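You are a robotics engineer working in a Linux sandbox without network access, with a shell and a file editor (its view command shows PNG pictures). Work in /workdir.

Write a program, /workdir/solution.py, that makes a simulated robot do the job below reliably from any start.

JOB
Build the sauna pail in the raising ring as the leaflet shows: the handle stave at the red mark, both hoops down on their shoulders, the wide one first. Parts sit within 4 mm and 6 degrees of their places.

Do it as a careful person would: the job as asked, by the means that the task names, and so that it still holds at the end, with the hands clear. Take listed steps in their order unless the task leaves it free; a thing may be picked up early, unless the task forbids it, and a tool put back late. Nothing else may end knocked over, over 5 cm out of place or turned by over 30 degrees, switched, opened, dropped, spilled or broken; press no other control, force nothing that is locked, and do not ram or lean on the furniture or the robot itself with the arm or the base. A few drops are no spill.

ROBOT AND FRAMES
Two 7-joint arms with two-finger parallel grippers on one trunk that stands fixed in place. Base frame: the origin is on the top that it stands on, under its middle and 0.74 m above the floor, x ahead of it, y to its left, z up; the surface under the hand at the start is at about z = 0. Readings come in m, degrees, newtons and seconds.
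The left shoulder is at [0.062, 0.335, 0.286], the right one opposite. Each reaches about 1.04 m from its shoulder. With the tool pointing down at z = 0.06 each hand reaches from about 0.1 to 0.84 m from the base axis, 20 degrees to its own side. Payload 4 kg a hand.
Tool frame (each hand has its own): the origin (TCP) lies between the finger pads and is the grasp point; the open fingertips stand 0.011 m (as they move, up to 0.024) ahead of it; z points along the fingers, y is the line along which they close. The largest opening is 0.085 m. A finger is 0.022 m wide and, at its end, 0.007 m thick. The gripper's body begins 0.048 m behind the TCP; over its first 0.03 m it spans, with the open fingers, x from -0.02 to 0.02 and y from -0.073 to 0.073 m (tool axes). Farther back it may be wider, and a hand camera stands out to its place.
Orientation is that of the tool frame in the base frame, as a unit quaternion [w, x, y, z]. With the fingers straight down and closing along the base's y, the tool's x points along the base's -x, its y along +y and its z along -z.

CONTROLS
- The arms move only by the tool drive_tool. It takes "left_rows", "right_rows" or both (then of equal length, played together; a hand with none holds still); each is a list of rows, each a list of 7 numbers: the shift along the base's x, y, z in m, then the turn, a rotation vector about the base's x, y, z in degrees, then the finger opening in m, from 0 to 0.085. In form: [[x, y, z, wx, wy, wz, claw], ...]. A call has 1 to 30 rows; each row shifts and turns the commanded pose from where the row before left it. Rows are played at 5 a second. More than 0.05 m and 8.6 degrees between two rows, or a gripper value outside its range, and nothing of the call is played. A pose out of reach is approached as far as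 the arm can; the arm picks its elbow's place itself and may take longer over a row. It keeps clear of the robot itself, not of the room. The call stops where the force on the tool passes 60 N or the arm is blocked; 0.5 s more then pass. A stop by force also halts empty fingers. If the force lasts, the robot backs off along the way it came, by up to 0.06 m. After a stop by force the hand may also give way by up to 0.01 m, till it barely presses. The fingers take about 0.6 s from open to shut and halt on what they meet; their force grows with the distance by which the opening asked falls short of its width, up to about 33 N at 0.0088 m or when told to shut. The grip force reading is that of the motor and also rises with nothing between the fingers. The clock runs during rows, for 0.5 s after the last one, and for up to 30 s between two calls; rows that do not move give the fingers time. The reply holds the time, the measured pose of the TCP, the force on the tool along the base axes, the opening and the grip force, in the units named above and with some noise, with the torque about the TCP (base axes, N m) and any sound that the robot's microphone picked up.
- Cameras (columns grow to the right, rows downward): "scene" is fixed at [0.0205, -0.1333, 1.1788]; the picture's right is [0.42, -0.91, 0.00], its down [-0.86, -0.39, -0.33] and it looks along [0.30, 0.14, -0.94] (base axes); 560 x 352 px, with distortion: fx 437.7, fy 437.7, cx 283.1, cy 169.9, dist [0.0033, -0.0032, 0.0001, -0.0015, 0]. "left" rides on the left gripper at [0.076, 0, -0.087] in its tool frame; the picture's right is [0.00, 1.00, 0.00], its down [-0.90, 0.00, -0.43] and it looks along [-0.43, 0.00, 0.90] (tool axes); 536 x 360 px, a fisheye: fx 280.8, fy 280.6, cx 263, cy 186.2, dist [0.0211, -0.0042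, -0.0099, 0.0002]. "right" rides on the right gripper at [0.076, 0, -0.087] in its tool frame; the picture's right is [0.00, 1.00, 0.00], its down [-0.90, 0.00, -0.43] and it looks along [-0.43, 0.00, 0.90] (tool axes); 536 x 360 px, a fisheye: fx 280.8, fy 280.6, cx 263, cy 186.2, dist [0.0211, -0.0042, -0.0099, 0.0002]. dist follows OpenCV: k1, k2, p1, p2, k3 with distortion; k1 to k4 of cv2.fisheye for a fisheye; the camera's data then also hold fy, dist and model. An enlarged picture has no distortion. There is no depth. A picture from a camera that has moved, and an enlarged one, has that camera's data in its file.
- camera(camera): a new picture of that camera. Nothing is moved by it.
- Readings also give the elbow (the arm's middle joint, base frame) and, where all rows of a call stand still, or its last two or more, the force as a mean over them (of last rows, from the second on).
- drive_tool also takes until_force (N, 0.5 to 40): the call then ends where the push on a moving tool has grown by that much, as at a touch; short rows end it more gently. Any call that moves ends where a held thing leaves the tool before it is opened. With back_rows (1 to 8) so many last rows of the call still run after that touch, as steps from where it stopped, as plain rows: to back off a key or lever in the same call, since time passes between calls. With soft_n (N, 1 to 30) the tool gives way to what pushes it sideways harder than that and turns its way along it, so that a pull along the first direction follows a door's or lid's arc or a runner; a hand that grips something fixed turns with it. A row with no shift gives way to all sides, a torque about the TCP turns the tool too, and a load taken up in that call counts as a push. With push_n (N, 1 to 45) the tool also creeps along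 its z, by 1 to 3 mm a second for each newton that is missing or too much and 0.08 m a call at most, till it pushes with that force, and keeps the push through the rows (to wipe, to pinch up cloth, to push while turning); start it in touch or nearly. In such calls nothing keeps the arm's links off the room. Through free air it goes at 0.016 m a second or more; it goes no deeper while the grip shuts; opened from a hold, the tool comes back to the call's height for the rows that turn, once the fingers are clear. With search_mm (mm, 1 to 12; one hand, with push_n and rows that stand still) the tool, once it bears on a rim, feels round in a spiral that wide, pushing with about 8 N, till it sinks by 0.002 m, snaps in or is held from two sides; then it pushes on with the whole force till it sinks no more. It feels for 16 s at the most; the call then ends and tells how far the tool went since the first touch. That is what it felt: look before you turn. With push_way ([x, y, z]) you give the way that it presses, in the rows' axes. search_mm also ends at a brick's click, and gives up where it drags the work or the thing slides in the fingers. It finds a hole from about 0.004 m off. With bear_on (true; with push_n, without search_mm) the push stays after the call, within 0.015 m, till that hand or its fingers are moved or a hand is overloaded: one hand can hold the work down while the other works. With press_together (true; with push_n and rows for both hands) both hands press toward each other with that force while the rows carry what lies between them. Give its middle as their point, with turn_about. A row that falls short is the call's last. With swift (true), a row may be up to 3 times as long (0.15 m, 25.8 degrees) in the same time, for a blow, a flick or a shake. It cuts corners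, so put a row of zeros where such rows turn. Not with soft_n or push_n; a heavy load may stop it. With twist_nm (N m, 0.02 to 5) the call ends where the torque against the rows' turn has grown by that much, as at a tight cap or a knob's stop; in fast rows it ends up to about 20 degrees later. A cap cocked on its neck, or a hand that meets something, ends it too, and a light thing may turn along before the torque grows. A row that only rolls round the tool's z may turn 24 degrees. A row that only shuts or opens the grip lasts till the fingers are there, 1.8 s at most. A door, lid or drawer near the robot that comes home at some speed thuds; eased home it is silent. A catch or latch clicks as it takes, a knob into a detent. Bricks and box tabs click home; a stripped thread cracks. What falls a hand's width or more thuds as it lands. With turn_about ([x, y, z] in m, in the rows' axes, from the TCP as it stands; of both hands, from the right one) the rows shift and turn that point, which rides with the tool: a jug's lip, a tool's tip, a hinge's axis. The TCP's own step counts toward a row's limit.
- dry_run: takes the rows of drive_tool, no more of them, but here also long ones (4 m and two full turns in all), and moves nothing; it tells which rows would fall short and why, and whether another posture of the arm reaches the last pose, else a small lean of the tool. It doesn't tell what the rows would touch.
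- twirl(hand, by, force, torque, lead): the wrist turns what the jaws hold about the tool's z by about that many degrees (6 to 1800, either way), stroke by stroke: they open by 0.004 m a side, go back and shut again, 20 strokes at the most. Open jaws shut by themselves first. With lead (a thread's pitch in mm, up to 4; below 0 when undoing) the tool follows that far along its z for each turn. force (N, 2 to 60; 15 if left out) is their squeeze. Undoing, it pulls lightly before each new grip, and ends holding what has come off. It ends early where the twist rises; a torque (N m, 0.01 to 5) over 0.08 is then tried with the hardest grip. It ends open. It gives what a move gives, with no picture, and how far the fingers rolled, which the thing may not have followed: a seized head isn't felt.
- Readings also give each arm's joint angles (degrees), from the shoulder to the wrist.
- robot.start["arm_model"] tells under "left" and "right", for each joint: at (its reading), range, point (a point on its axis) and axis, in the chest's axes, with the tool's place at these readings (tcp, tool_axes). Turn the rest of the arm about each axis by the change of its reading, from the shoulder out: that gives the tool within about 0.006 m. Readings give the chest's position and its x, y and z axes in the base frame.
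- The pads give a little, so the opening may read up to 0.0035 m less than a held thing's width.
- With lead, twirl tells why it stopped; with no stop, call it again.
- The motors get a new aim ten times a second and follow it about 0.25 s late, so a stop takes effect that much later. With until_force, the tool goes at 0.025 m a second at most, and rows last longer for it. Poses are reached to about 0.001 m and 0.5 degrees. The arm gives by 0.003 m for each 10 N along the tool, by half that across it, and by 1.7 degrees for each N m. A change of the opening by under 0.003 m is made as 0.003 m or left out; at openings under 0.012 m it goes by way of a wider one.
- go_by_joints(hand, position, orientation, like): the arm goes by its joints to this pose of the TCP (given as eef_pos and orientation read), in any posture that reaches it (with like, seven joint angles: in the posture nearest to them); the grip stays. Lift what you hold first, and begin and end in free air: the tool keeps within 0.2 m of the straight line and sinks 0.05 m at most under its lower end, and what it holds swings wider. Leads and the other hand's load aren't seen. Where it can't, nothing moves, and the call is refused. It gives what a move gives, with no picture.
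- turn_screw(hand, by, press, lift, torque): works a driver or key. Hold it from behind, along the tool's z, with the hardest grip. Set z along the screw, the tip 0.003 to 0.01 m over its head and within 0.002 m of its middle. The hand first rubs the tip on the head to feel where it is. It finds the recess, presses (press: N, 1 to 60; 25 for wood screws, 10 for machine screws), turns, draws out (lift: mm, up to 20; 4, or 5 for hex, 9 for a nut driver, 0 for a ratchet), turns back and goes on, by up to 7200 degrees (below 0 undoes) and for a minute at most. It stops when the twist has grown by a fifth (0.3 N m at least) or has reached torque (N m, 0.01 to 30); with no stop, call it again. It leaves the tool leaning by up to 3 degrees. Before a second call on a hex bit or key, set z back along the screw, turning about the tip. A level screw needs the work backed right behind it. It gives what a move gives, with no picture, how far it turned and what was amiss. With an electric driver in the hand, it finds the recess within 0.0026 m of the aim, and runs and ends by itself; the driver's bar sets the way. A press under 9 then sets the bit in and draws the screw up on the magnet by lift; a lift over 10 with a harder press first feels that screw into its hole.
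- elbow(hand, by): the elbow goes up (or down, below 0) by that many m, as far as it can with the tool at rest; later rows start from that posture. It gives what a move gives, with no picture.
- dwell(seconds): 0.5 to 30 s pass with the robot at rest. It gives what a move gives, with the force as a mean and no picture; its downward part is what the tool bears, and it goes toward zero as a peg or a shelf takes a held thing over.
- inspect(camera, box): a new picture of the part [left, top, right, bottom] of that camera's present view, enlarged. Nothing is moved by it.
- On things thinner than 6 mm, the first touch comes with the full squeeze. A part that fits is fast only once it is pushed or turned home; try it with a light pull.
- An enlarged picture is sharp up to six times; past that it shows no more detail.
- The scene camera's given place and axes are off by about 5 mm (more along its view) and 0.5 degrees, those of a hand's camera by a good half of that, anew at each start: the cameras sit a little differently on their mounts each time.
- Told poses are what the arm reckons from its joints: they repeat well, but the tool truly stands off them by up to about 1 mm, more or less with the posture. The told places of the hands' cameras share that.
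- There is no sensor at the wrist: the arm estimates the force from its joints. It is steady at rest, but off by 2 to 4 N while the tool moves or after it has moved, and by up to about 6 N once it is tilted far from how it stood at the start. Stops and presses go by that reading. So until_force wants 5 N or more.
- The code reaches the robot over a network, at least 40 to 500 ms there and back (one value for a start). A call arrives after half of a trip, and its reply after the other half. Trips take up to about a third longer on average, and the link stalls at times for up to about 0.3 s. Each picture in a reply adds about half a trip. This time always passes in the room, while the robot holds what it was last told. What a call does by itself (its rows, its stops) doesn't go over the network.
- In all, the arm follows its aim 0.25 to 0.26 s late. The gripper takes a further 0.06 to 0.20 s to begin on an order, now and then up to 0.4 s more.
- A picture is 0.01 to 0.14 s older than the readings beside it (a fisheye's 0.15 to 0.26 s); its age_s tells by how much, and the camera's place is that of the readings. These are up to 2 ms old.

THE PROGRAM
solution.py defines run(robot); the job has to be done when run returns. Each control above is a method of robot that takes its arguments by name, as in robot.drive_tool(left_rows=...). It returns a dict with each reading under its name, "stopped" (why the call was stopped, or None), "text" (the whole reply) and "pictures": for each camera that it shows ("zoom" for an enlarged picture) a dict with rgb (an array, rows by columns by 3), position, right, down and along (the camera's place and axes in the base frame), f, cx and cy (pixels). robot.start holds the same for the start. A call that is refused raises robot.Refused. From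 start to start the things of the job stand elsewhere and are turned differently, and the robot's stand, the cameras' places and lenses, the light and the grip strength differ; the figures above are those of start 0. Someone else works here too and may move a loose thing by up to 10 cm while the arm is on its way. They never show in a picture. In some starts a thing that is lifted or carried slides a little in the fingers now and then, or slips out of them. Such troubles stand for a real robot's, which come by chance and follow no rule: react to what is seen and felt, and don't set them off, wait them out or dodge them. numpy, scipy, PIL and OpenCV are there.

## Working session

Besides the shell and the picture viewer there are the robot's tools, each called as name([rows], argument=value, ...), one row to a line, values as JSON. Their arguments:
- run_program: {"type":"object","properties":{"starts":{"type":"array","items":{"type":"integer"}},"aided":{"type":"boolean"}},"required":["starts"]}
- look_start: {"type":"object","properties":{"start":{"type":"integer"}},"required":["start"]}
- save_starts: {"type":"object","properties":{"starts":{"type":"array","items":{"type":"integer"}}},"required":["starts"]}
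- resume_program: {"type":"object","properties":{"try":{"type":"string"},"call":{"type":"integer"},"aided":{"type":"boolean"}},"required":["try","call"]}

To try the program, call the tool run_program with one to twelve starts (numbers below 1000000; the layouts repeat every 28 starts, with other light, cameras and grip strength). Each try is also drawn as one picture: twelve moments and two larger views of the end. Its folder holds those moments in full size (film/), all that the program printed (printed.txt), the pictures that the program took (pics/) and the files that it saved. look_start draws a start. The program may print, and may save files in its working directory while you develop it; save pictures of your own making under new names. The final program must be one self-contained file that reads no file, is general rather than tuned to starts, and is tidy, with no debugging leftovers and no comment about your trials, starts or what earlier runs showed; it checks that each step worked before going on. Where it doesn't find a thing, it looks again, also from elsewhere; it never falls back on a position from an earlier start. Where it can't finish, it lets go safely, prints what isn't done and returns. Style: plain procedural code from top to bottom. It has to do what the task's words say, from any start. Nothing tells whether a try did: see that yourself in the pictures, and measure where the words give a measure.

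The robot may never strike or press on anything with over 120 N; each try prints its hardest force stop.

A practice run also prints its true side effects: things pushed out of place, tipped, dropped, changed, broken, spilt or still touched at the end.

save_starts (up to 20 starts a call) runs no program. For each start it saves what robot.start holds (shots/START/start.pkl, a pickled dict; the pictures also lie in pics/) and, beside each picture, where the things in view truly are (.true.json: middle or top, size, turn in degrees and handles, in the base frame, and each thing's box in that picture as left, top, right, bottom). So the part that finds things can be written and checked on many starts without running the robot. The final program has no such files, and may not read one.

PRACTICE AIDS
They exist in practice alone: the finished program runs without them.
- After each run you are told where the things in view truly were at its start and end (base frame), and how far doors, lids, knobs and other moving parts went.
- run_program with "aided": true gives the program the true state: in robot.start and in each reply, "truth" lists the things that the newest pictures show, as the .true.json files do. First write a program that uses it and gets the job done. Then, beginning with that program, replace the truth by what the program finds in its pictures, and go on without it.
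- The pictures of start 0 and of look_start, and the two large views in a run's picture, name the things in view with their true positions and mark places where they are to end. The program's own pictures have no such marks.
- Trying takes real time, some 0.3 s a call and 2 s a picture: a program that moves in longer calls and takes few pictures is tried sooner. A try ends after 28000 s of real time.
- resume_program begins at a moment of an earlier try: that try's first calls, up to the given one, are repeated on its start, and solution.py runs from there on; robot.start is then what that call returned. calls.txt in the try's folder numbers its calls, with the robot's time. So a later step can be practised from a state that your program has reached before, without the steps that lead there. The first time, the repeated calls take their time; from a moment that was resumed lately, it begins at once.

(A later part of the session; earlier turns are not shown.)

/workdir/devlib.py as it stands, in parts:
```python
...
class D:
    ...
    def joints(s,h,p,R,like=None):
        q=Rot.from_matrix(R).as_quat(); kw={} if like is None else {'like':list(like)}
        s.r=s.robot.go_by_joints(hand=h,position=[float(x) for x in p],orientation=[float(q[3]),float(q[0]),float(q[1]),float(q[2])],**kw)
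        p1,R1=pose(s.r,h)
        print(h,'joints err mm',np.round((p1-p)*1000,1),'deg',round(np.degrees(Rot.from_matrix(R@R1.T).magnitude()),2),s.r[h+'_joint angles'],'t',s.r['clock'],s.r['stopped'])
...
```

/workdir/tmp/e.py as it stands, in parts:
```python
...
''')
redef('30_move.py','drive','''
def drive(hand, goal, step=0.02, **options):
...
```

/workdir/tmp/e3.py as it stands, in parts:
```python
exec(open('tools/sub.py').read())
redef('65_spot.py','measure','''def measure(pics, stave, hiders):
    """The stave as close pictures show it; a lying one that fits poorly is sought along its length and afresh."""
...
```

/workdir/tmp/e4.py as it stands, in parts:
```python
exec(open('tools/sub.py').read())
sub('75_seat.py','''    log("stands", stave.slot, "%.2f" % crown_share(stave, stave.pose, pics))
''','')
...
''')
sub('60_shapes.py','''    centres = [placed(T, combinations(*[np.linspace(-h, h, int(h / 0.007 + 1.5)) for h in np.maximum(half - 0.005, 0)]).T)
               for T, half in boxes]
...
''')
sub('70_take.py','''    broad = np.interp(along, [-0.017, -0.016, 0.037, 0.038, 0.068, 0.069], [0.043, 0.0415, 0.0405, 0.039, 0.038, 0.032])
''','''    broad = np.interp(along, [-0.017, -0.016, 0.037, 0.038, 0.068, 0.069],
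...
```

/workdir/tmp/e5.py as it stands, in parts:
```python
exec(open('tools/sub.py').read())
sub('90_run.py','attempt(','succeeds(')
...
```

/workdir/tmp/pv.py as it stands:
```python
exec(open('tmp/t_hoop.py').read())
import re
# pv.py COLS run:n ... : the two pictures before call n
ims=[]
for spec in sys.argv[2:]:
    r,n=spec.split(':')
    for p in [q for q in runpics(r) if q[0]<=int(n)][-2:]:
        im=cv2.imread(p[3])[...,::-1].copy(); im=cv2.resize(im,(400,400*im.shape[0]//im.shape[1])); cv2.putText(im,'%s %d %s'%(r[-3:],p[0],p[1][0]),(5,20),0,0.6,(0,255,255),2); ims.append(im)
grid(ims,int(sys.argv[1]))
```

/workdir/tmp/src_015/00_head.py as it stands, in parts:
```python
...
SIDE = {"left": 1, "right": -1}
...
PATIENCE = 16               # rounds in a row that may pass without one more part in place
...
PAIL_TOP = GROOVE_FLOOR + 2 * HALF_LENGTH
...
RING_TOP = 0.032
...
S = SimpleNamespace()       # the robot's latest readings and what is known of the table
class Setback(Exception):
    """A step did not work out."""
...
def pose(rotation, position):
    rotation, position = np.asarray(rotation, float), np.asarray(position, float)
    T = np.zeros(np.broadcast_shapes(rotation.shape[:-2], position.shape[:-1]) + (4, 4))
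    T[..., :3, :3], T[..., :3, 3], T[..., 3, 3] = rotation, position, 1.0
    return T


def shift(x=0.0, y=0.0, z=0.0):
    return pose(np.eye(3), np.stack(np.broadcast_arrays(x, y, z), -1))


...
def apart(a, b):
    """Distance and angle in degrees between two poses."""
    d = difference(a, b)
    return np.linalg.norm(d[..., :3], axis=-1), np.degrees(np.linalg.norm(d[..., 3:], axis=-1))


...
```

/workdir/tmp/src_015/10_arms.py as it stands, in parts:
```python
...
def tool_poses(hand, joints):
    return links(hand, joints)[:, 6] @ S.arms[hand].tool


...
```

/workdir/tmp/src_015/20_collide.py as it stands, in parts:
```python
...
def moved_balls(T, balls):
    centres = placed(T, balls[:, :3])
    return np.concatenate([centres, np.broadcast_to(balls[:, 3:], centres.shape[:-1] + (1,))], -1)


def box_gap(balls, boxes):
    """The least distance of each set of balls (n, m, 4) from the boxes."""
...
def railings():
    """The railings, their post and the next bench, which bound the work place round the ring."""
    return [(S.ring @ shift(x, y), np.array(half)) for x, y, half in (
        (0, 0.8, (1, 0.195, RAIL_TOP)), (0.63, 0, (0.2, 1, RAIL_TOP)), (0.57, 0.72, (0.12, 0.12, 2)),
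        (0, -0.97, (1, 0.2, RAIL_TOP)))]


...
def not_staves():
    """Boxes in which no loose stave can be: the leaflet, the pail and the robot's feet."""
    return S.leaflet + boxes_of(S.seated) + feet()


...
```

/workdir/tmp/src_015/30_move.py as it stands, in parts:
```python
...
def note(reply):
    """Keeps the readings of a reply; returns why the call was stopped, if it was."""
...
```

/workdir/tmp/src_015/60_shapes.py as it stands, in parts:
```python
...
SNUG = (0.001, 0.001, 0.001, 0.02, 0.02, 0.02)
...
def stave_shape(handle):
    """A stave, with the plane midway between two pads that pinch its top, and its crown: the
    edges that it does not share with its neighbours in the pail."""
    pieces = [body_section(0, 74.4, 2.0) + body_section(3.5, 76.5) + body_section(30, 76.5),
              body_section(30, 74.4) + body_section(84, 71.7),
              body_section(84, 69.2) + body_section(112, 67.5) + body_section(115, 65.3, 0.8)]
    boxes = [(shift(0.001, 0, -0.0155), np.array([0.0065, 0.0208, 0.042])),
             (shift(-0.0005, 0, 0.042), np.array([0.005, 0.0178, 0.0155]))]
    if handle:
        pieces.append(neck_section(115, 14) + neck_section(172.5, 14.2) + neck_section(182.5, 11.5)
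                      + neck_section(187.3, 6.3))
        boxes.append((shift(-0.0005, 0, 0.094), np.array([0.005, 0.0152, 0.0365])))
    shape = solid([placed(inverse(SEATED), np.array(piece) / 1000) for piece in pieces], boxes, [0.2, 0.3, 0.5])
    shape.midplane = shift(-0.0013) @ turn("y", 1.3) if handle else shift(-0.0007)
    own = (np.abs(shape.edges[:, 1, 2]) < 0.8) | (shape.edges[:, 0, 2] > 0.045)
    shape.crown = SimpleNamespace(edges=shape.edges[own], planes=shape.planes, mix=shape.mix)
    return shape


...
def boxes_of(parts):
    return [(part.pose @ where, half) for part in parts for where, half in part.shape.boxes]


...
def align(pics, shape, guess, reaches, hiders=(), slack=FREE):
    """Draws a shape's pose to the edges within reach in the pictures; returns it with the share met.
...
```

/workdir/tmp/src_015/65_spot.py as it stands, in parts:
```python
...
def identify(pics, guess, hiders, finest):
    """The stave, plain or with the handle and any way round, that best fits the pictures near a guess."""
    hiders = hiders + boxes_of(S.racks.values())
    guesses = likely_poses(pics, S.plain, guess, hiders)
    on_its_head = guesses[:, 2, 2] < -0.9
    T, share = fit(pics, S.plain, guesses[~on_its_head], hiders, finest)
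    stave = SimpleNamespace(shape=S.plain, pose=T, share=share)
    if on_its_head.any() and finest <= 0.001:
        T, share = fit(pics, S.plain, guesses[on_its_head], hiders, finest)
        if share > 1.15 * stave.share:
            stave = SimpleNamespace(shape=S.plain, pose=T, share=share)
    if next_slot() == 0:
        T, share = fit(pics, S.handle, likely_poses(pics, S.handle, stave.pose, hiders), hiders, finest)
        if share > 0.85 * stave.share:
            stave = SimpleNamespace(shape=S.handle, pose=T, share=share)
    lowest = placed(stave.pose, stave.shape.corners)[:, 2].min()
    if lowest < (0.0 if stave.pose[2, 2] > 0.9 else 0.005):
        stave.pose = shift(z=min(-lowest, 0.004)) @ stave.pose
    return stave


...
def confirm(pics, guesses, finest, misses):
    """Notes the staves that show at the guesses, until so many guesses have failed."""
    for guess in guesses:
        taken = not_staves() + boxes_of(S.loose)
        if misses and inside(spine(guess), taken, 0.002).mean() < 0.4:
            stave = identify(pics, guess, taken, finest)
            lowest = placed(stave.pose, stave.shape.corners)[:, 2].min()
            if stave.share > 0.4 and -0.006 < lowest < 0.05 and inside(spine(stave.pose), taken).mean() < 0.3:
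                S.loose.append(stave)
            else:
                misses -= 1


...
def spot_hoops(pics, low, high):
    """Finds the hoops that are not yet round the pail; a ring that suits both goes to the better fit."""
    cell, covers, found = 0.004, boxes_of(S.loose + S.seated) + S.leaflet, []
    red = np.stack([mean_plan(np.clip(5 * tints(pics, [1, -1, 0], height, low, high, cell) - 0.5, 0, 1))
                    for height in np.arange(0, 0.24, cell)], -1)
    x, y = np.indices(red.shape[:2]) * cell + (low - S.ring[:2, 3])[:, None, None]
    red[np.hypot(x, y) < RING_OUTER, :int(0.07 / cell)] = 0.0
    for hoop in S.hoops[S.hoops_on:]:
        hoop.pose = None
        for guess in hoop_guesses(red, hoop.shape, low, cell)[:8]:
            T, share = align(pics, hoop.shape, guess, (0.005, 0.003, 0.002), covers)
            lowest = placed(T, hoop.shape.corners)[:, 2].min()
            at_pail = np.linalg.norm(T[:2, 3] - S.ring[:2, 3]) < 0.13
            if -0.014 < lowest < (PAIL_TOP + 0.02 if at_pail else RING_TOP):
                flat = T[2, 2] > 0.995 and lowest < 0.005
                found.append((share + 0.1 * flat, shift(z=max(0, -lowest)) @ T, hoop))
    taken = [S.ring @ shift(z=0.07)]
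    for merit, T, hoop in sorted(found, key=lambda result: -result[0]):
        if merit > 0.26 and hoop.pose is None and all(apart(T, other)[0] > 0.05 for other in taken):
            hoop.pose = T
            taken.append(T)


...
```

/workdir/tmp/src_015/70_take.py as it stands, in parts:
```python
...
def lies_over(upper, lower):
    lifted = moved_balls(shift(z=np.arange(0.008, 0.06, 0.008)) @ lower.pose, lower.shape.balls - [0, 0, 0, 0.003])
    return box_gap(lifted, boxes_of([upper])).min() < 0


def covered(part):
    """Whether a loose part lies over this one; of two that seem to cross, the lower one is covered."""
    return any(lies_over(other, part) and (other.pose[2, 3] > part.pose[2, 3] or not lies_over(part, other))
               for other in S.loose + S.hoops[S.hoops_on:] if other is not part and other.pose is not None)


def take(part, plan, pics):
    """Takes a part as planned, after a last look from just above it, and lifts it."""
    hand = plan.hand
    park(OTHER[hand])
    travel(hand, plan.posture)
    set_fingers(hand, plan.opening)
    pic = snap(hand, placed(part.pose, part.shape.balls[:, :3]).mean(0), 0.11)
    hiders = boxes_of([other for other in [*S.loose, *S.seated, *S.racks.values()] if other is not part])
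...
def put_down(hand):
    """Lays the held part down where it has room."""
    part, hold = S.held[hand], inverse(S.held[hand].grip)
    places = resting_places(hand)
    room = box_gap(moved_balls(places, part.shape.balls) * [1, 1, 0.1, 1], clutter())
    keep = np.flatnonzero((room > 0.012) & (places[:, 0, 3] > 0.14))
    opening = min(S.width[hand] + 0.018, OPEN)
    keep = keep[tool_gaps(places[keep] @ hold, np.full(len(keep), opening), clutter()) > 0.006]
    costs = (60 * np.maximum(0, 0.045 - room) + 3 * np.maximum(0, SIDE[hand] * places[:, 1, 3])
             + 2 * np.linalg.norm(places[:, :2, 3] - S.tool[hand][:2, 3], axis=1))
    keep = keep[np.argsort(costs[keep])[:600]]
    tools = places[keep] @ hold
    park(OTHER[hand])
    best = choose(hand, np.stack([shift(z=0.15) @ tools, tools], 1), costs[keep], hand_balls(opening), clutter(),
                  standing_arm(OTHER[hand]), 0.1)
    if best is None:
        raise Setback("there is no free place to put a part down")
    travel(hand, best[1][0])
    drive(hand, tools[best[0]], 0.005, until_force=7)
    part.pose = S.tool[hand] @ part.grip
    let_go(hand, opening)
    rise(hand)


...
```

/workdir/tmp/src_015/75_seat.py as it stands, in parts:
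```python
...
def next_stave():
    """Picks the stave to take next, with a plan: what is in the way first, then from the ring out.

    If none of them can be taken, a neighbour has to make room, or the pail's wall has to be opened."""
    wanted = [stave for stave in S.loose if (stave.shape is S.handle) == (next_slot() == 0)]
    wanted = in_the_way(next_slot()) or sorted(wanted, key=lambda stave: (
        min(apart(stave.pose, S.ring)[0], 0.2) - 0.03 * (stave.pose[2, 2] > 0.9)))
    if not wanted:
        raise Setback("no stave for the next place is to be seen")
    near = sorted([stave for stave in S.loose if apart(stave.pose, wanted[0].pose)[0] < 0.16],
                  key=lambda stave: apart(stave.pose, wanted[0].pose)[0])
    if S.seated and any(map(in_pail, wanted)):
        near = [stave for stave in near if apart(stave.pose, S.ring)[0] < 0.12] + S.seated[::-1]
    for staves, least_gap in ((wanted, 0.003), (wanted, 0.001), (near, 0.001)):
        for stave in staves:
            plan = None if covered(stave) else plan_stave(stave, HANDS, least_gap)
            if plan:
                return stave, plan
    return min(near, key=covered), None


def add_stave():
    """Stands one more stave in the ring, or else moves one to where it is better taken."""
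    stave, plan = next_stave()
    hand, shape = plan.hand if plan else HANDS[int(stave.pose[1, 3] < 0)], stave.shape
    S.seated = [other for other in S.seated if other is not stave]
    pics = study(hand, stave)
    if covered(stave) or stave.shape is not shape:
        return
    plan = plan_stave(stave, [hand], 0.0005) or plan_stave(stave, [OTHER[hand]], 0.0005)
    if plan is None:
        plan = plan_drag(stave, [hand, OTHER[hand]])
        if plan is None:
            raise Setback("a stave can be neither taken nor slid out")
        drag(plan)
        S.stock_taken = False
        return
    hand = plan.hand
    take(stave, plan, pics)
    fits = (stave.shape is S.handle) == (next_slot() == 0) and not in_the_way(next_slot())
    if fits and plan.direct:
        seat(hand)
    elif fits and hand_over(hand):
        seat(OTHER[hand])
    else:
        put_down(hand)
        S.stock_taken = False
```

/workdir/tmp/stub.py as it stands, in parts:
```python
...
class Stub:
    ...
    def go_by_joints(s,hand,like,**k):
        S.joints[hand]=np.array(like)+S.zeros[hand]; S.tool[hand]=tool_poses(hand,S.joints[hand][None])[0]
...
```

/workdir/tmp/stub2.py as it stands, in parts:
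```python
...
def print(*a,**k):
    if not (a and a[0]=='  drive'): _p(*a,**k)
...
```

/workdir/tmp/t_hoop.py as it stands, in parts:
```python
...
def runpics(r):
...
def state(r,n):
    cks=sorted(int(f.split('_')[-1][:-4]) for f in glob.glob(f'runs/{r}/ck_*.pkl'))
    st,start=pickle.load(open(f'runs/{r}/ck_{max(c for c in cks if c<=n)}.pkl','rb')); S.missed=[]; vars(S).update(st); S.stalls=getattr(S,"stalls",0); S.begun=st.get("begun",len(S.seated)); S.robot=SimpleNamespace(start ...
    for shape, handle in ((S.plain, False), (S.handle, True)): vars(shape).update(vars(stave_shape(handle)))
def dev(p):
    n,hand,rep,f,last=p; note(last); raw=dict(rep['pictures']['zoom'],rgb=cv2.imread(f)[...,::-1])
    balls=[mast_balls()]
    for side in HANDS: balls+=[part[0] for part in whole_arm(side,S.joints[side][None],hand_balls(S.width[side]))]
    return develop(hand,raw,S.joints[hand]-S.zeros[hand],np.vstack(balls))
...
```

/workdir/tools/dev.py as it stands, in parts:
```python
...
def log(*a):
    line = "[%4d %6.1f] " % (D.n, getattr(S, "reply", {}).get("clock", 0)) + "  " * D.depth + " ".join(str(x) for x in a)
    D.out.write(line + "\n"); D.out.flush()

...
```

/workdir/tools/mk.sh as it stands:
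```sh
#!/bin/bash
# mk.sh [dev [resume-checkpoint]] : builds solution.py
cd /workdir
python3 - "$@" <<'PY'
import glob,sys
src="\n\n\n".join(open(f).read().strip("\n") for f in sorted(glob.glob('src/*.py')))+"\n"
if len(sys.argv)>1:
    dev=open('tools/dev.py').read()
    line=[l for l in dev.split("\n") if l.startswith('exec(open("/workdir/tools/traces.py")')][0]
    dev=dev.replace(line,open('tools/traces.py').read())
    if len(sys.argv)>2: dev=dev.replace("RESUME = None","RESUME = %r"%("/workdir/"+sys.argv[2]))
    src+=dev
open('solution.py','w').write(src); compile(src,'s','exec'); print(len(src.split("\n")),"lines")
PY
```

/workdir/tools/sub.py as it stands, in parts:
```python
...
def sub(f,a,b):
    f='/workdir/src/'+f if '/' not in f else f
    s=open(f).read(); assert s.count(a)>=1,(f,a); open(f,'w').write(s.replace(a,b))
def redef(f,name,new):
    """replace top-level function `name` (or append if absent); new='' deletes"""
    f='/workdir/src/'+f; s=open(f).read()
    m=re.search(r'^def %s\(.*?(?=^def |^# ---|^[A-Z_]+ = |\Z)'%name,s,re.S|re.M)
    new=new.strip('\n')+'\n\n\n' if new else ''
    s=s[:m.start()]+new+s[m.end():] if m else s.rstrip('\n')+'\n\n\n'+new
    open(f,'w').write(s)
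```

```bash
cd /workdir; cat > tmp/e1.py <<'E'
exec(open('tools/sub.py').read())
redef('30_move.py','swing','''
def swing(hand, goal, splits=4):
    """Goes straight to a posture, in halves if need be; returns whether the robot took the way."""
    line = tool_poses(hand, np.linspace(S.joints[hand], goal, 13) - S.zeros[hand])
    track, halfway = line[:, :3, 3], (S.joints[hand] + goal) / 2
    stray = np.linalg.norm(track - np.linspace(track[0], track[-1], 13), axis=1).max()
    if splits > 1 and (stray > 0.12 or track[:, 2].min() < min(track[0, 2], track[-1, 2]) - 0.03):
        return swing(hand, halfway, splits - 1) and swing(hand, goal, splits - 1)
    x, y, z, w = Rotation.from_matrix(line[-1, :3, :3]).as_quat().tolist()
    try:
        reply = S.robot.go_by_joints(hand=hand, position=track[-1].tolist(),
                                     orientation=[w, x, y, z], like=(goal - S.zeros[hand]).tolist())
    except S.robot.Refused:
        return splits > 0 and swing(hand, halfway, splits - 1) and swing(hand, goal, splits - 1)
    stopped = note(reply)
    if stopped:
        raise Setback(f"the {hand} arm was stopped: {stopped}")
    return np.abs(S.joints[hand] - goal).max() < 30
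''')
sub('60_shapes.py','''    """A stave, with the plane midway between two pads that pinch its top, and its crown: the
    edges that it does not share with its neighbours in the pail."""''','''    """A stave, with the plane midway between two pads that pinch its top, its crown (the edges
    that it does not share with its neighbours in the pail) and its neck (those of a handle)."""''')
sub('60_shapes.py','''    shape.crown = SimpleNamespace(edges=shape.edges[own], planes=shape.planes, mix=shape.mix)
''','''    shape.crown, shape.neck = (SimpleNamespace(edges=shape.edges[some], planes=shape.planes, mix=shape.mix)
                               for some in (own, shape.edges[:, 0, 2] > 0.064))
''')
sub('65_spot.py','''        if share > 0.85 * stave.share:
''','''        if share > 0.85 * stave.share and align(pics, S.handle.neck, T, (0.002, 0.0015), hiders, SNUG)[1] > 0.29:
''')
sub('65_spot.py','''        taken = not_staves() + boxes_of(S.loose)
''','''        taken = not_staves() + railings() + boxes_of(S.loose)
''')
redef('70_take.py','covered','''
def covered(part):
    """Whether a loose part lies over this one; of two that seem to cross, the lower one is covered."""
    return any(lies_over(other, part) and (other.pose[2, 3] > part.pose[2, 3] or not lies_over(part, other))
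               for other in S.loose + S.hoops[S.hoops_on:] if other is not part and other.pose is not None)


def neighbours(stave, reach):
    """The loose staves within reach of this one, the nearest first."""
    balls = moved_balls(stave.pose, stave.shape.balls)[None]
    gaps = [box_gap(balls, boxes_of([other]))[0] for other in S.loose]
    return [S.loose[k] for k in np.argsort(gaps) if gaps[k] < reach]
''')
sub('70_take.py','''    costs = (60 * np.maximum(0, 0.045 - room) + 3 * np.maximum(0, SIDE[hand] * places[:, 1, 3])
             + 2 * np.linalg.norm(places[:, :2, 3] - S.tool[hand][:2, 3], axis=1))
''','''    costs = (60 * np.maximum(0, 0.045 - room) + 3 * np.maximum(0, SIDE[hand] * places[:, 1, 3])
             + 2 * np.linalg.norm(places[:, :2, 3] - S.tool[hand][:2, 3], axis=1)
             + 10 * np.maximum(0, 0.22 - places[:, 0, 3]) + S.random.normal(0, 0.1 * S.stalls, len(places)))
''')
sub('75_seat.py','''    If none of them can be taken, a neighbour has to make room, or the pail's wall has to be opened."""
''','''    If none of them can be taken, a neighbour has to make room, or the pail's wall has to be opened.
    While the handle does not show, staves that touch each other are moved apart."""
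''')
sub('75_seat.py','''    if not wanted:
        raise Setback("no stave for the next place is to be seen")
    near = sorted([stave for stave in S.loose if apart(stave.pose, wanted[0].pose)[0] < 0.16],
                  key=lambda stave: apart(stave.pose, wanted[0].pose)[0])
''','''    wanted = wanted or [stave for stave in S.random.permutation(S.loose) if len(neighbours(stave, 0.005)) > 1]
    if not wanted:
        raise Setback("no stave for the next place is to be seen")
    near = neighbours(wanted[0], 0.08)
''')
sub('75_seat.py','''    if covered(stave) or stave.shape is not shape:
        return
''','''    if stave.shape is not shape or (covered(stave) and S.stalls < PATIENCE / 2):
        S.stock_taken = S.stalls < 3
        return
''')
E
python3 tmp/e1.py; python3 -c "
import numpy as np
from types import SimpleNamespace as N
r=np.random.default_rng(0); print(r.permutation([N(a=np.eye(2)),N(a=np.eye(2)*2)]), r.permutation([]))"; python3 tmp/pv.py 4 015_start116:873 015_start117:662 015_start119:647 015_start124:633 015_start118:766 015_start122:744
```

```text
[namespace(a=array([[1., 0.],
        [0., 1.]]))           namespace(a=array([[2., 0.],
                                     [0., 2.]]))          ] []
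```

View /workdir/tmp/a.png

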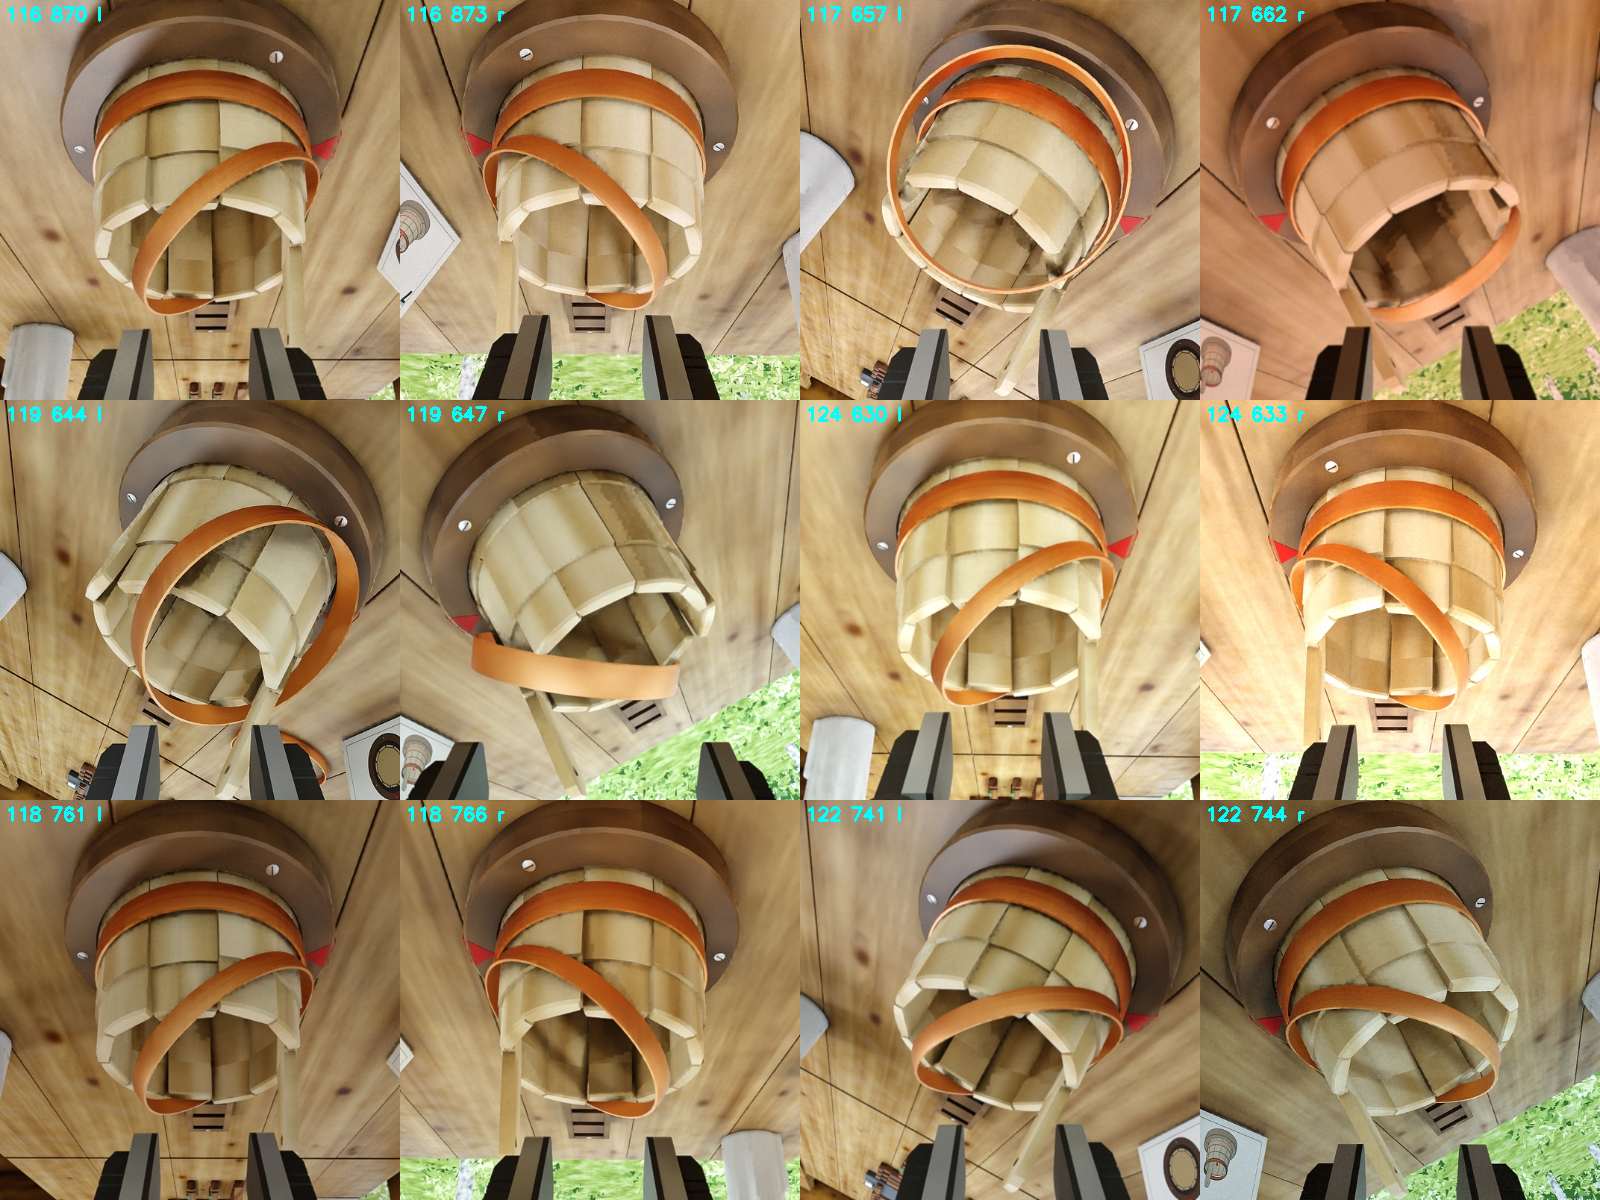

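```bash
cd /workdir; cat > tmp/e2.py <<'E'
exec(open('tools/sub.py').read())
sub('65_spot.py','''            at_pail = np.linalg.norm(T[:2, 3] - S.ring[:2, 3]) < 0.13
            if -0.014 < lowest < (PAIL_TOP + 0.02 if at_pail else RING_TOP):
''','''            off_axis = np.linalg.norm(T[:2, 3] - S.ring[:2, 3])
            round_pail = off_axis < 0.03 and T[2, 2] > 0.94 and lowest < PAIL_TOP - 0.01
            if -0.014 < lowest < (PAIL_TOP + 0.02 if off_axis < 0.13 else RING_TOP) and not round_pail:
''')
sub('65_spot.py','''    taken = [S.ring @ shift(z=0.07)]
''','''    taken = []
''')
E
python3 tmp/e2.py; cat > tmp/t_sh.py <<'E'
exec(open('tmp/t_hoop.py').read())
for r,n0 in [a.split(':') for a in sys.argv[1:]]:
    P=runpics(r); L=open(f'runs/{r}/log.txt').read().split('\n')
    ends=[int(l[1:5]) for l in L if l.startswith('[') and 'survey ->' in l and int(l[1:5])>int(n0)-40]
    for n in ends[:3]:
        state(r,n); Q=[q for q in P if q[0]<=n][-6:]; pics=[dev(q) for q in Q]; c=S.ring[:2,3]
        tr={t['name']:t for q in Q for t in q[2]['truth'] if 'hoop' in t['name']}
        t0=time.time(); spot_hoops(pics,c+[-0.36,-0.8],c+[0.45,0.63])
        for h,name in list(zip(S.hoops,('wide hoop','narrow hoop')))[S.hoops_on:]:
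            t=tr.get(name); print(r,n,name,t and (np.round(t['centre'],3),t['tilt']),None if h.pose is None else (((h.pose[:3,3]-t['centre'])*1000).round(0),np.degrees(np.arccos(h.pose[2,2])).round(),round(align(pics,h.shape,h.pose,(0.003,0.002),boxes_of(S.seated))[1],2)),round(time.time()-t0),flush=True)
E
export OMP_NUM_THREADS=1; python3 tmp/t_sh.py 015_start116:873 015_start117:662 015_start119:647 > tmp/o1.txt & python3 tmp/t_sh.py 015_start124:633 015_start118:766 015_start122:744 > tmp/o2.txt; wait; cat tmp/o1.txt tmp/o2.txt
```

```text
015_start116 867 narrow hoop (array([0.339, 0.14 , 0.11 ]), 35) (array([ 0.,  0., -1.]), np.float64(36.0), np.float64(0.53)) 4
015_start116 887 narrow hoop (array([0.339, 0.14 , 0.11 ]), 35) (array([ 1.,  1., -1.]), np.float64(36.0), np.float64(0.41)) 4
015_start116 908 narrow hoop (array([0.339, 0.14 , 0.11 ]), 35) (array([ 0.,  0., -1.]), np.float64(36.0), np.float64(0.53)) 3
015_start117 652 narrow hoop (array([ 0.264, -0.057,  0.096]), 56) None 3
015_start117 681 narrow hoop (array([ 0.264, -0.057,  0.096]), 56) None 4
015_start117 705 narrow hoop (array([ 0.264, -0.057,  0.096]), 56) None 3
015_start119 641 wide hoop (array([ 0.351, -0.036,  0.099]), 50) (array([1., 2., 1.]), np.float64(47.0), np.float64(0.54)) 4
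015_start119 641 narrow hoop (array([ 0.518, -0.392,  0.007]), 0) (array([-1., -1.,  0.]), np.float64(0.0), np.float64(0.33)) 4
015_start119 661 wide hoop (array([ 0.351, -0.036,  0.099]), 50) None 5
015_start119 661 narrow hoop (array([ 0.518, -0.392,  0.007]), 0) (array([-0., -1.,  1.]), np.float64(0.0), np.float64(0.29)) 5
015_start119 681 wide hoop (array([ 0.351, -0.036,  0.099]), 50) (array([1., 2., 0.]), np.float64(48.0), np.float64(0.57)) 4
015_start119 681 narrow hoop (array([ 0.518, -0.392,  0.007]), 0) (array([-0., -1.,  1.]), np.float64(0.0), np.float64(0.39)) 5
015_start124 627 narrow hoop (array([0.339, 0.139, 0.109]), 35) (array([ 0.,  1., -1.]), np.float64(35.0), np.float64(0.46)) 4
015_start124 647 narrow hoop (array([0.339, 0.139, 0.109]), 35) None 3
015_start124 667 narrow hoop (array([0.339, 0.139, 0.109]), 35) (array([ 0.,  1., -1.]), np.float64(35.0), np.float64(0.46)) 3
015_start118 756 narrow hoop (array([ 0.339, -0.161,  0.109]), 35) (array([ 1.,  0., -1.]), np.float64(35.0), np.float64(0.52)) 4
015_start118 780 narrow hoop (array([ 0.339, -0.161,  0.109]), 35) (array([ 1.,  0., -1.]), np.float64(35.0), np.float64(0.37)) 4
015_start118 806 narrow hoop (array([ 0.339, -0.161,  0.109]), 35) (array([ 1.,  0., -1.]), np.float64(35.0), np.float64(0.51)) 4
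015_start122 738 narrow hoop (array([0.34, 0.04, 0.11]), 37) (array([ 0., -0., -0.]), np.float64(37.0), np.float64(0.5)) 3
015_start122 758 narrow hoop (array([0.34, 0.04, 0.11]), 37) (array([ 1., -0., -1.]), np.float64(37.0), np.float64(0.39)) 4
015_start122 778 narrow hoop (array([0.34, 0.04, 0.11]), 37) (array([ 1., -0., -0.]), np.float64(37.0), np.float64(0.5)) 4
```

```bash
cd /workdir; cat tmp/stub2.py; cp tools/traces_plain.py tools/traces.py; tools/mk.sh dev; export OMP_NUM_THREADS=1; timeout 400 python3 tmp/stub2.py 015_start120 66 2>&1 | tail -20 | cut -c1-200
```

```text
exec(open('tmp/stub.py').read().split("if sys.argv[0]")[0])
log=lambda *a:None
for f in ('65_spot',): 
    src=open('src/65_spot.py').read(); exec(src[src.index('def close_views'):src.index('def study')])
def snap(hand,target,radius):
    eye=S.tool[hand]@S.mount[hand]; eye=facing(target-eye[:3,3],[1,0,0],eye[:3,3])
    return SimpleNamespace(eye=eye,f=600.,centre=np.array([300.,300.]),robot=np.full((600,600),9.0),hand=hand)
spot_staves=lambda *a:None
measure=lambda pics,s,*a:SimpleNamespace(pose=s.pose,share=0.9)
stands=lambda *a:True
find_grip=lambda hand,pics,grips,*a:(grips[0],0.9)
survey=lambda:print('survey')
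Stub.verbose=False
_p=print
def print(*a,**k):
    if not (a and a[0]=='  drive'): _p(*a,**k)
r=sys.argv[1]; st(r,int(sys.argv[2])); S.robot.thick=0.0097; S.stock_taken=True; S.reply={'text':''}; S.parked={}
for h in HANDS: park(h)
seq=[]
def find_on_pail(hoop,shoulder): return S.ring@shift(z=shoulder+hoop.shape.corners[:,2].max())
_a=add_stave
def add_stave():
    t0=time.time(); _a(); print('stave',len(S.seated),'%.1fs'%(time.time()-t0))
S.ring_pics=[0]
check_pail=lambda:S.loose
_pd=put_down
def put_down(hand):
    part=S.held[hand]; print('put_down',hand,next_slot(),[len(seating_holds(h,part.shape)[0]) for h in HANDS],S.ring[:2,3], part.pose[:3,3], inverse(part.grip)[:3,2:].T.round(3)); _pd(hand); print(' at',part.pose[:3,3])
    if part.shape in (S.plain,S.handle): S.loose.append(part)
t0=time.time(); build(); print(len(S.seated),S.hoops_on,S.stalls,time.time()-t0)
2308 lines
Setback: no stave for the next place is to be seen
survey
Setback: no stave for the next place is to be seen
survey
Setback: no stave for the next place is to be seen
survey
Setback: no stave for the next place is to be seen
survey
Setback: no stave for the next place is to be seen
survey
Setback: no stave for the next place is to be seen
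survey
Setback: no stave for the next place is to be seen
survey
Setback: no stave for the next place is to be seen
survey
Setback: no stave for the next place is to be seen
survey
Setback: no stave for the next place is to be seen
9 0 16 46.83535027503967
```

```bash
cd /workdir; rm -rf tmp/src_016; cp -r src tmp/src_016; tools/mk.sh dev; grep -c "FAULT" solution.py
```

```text
2308 lines
0
```

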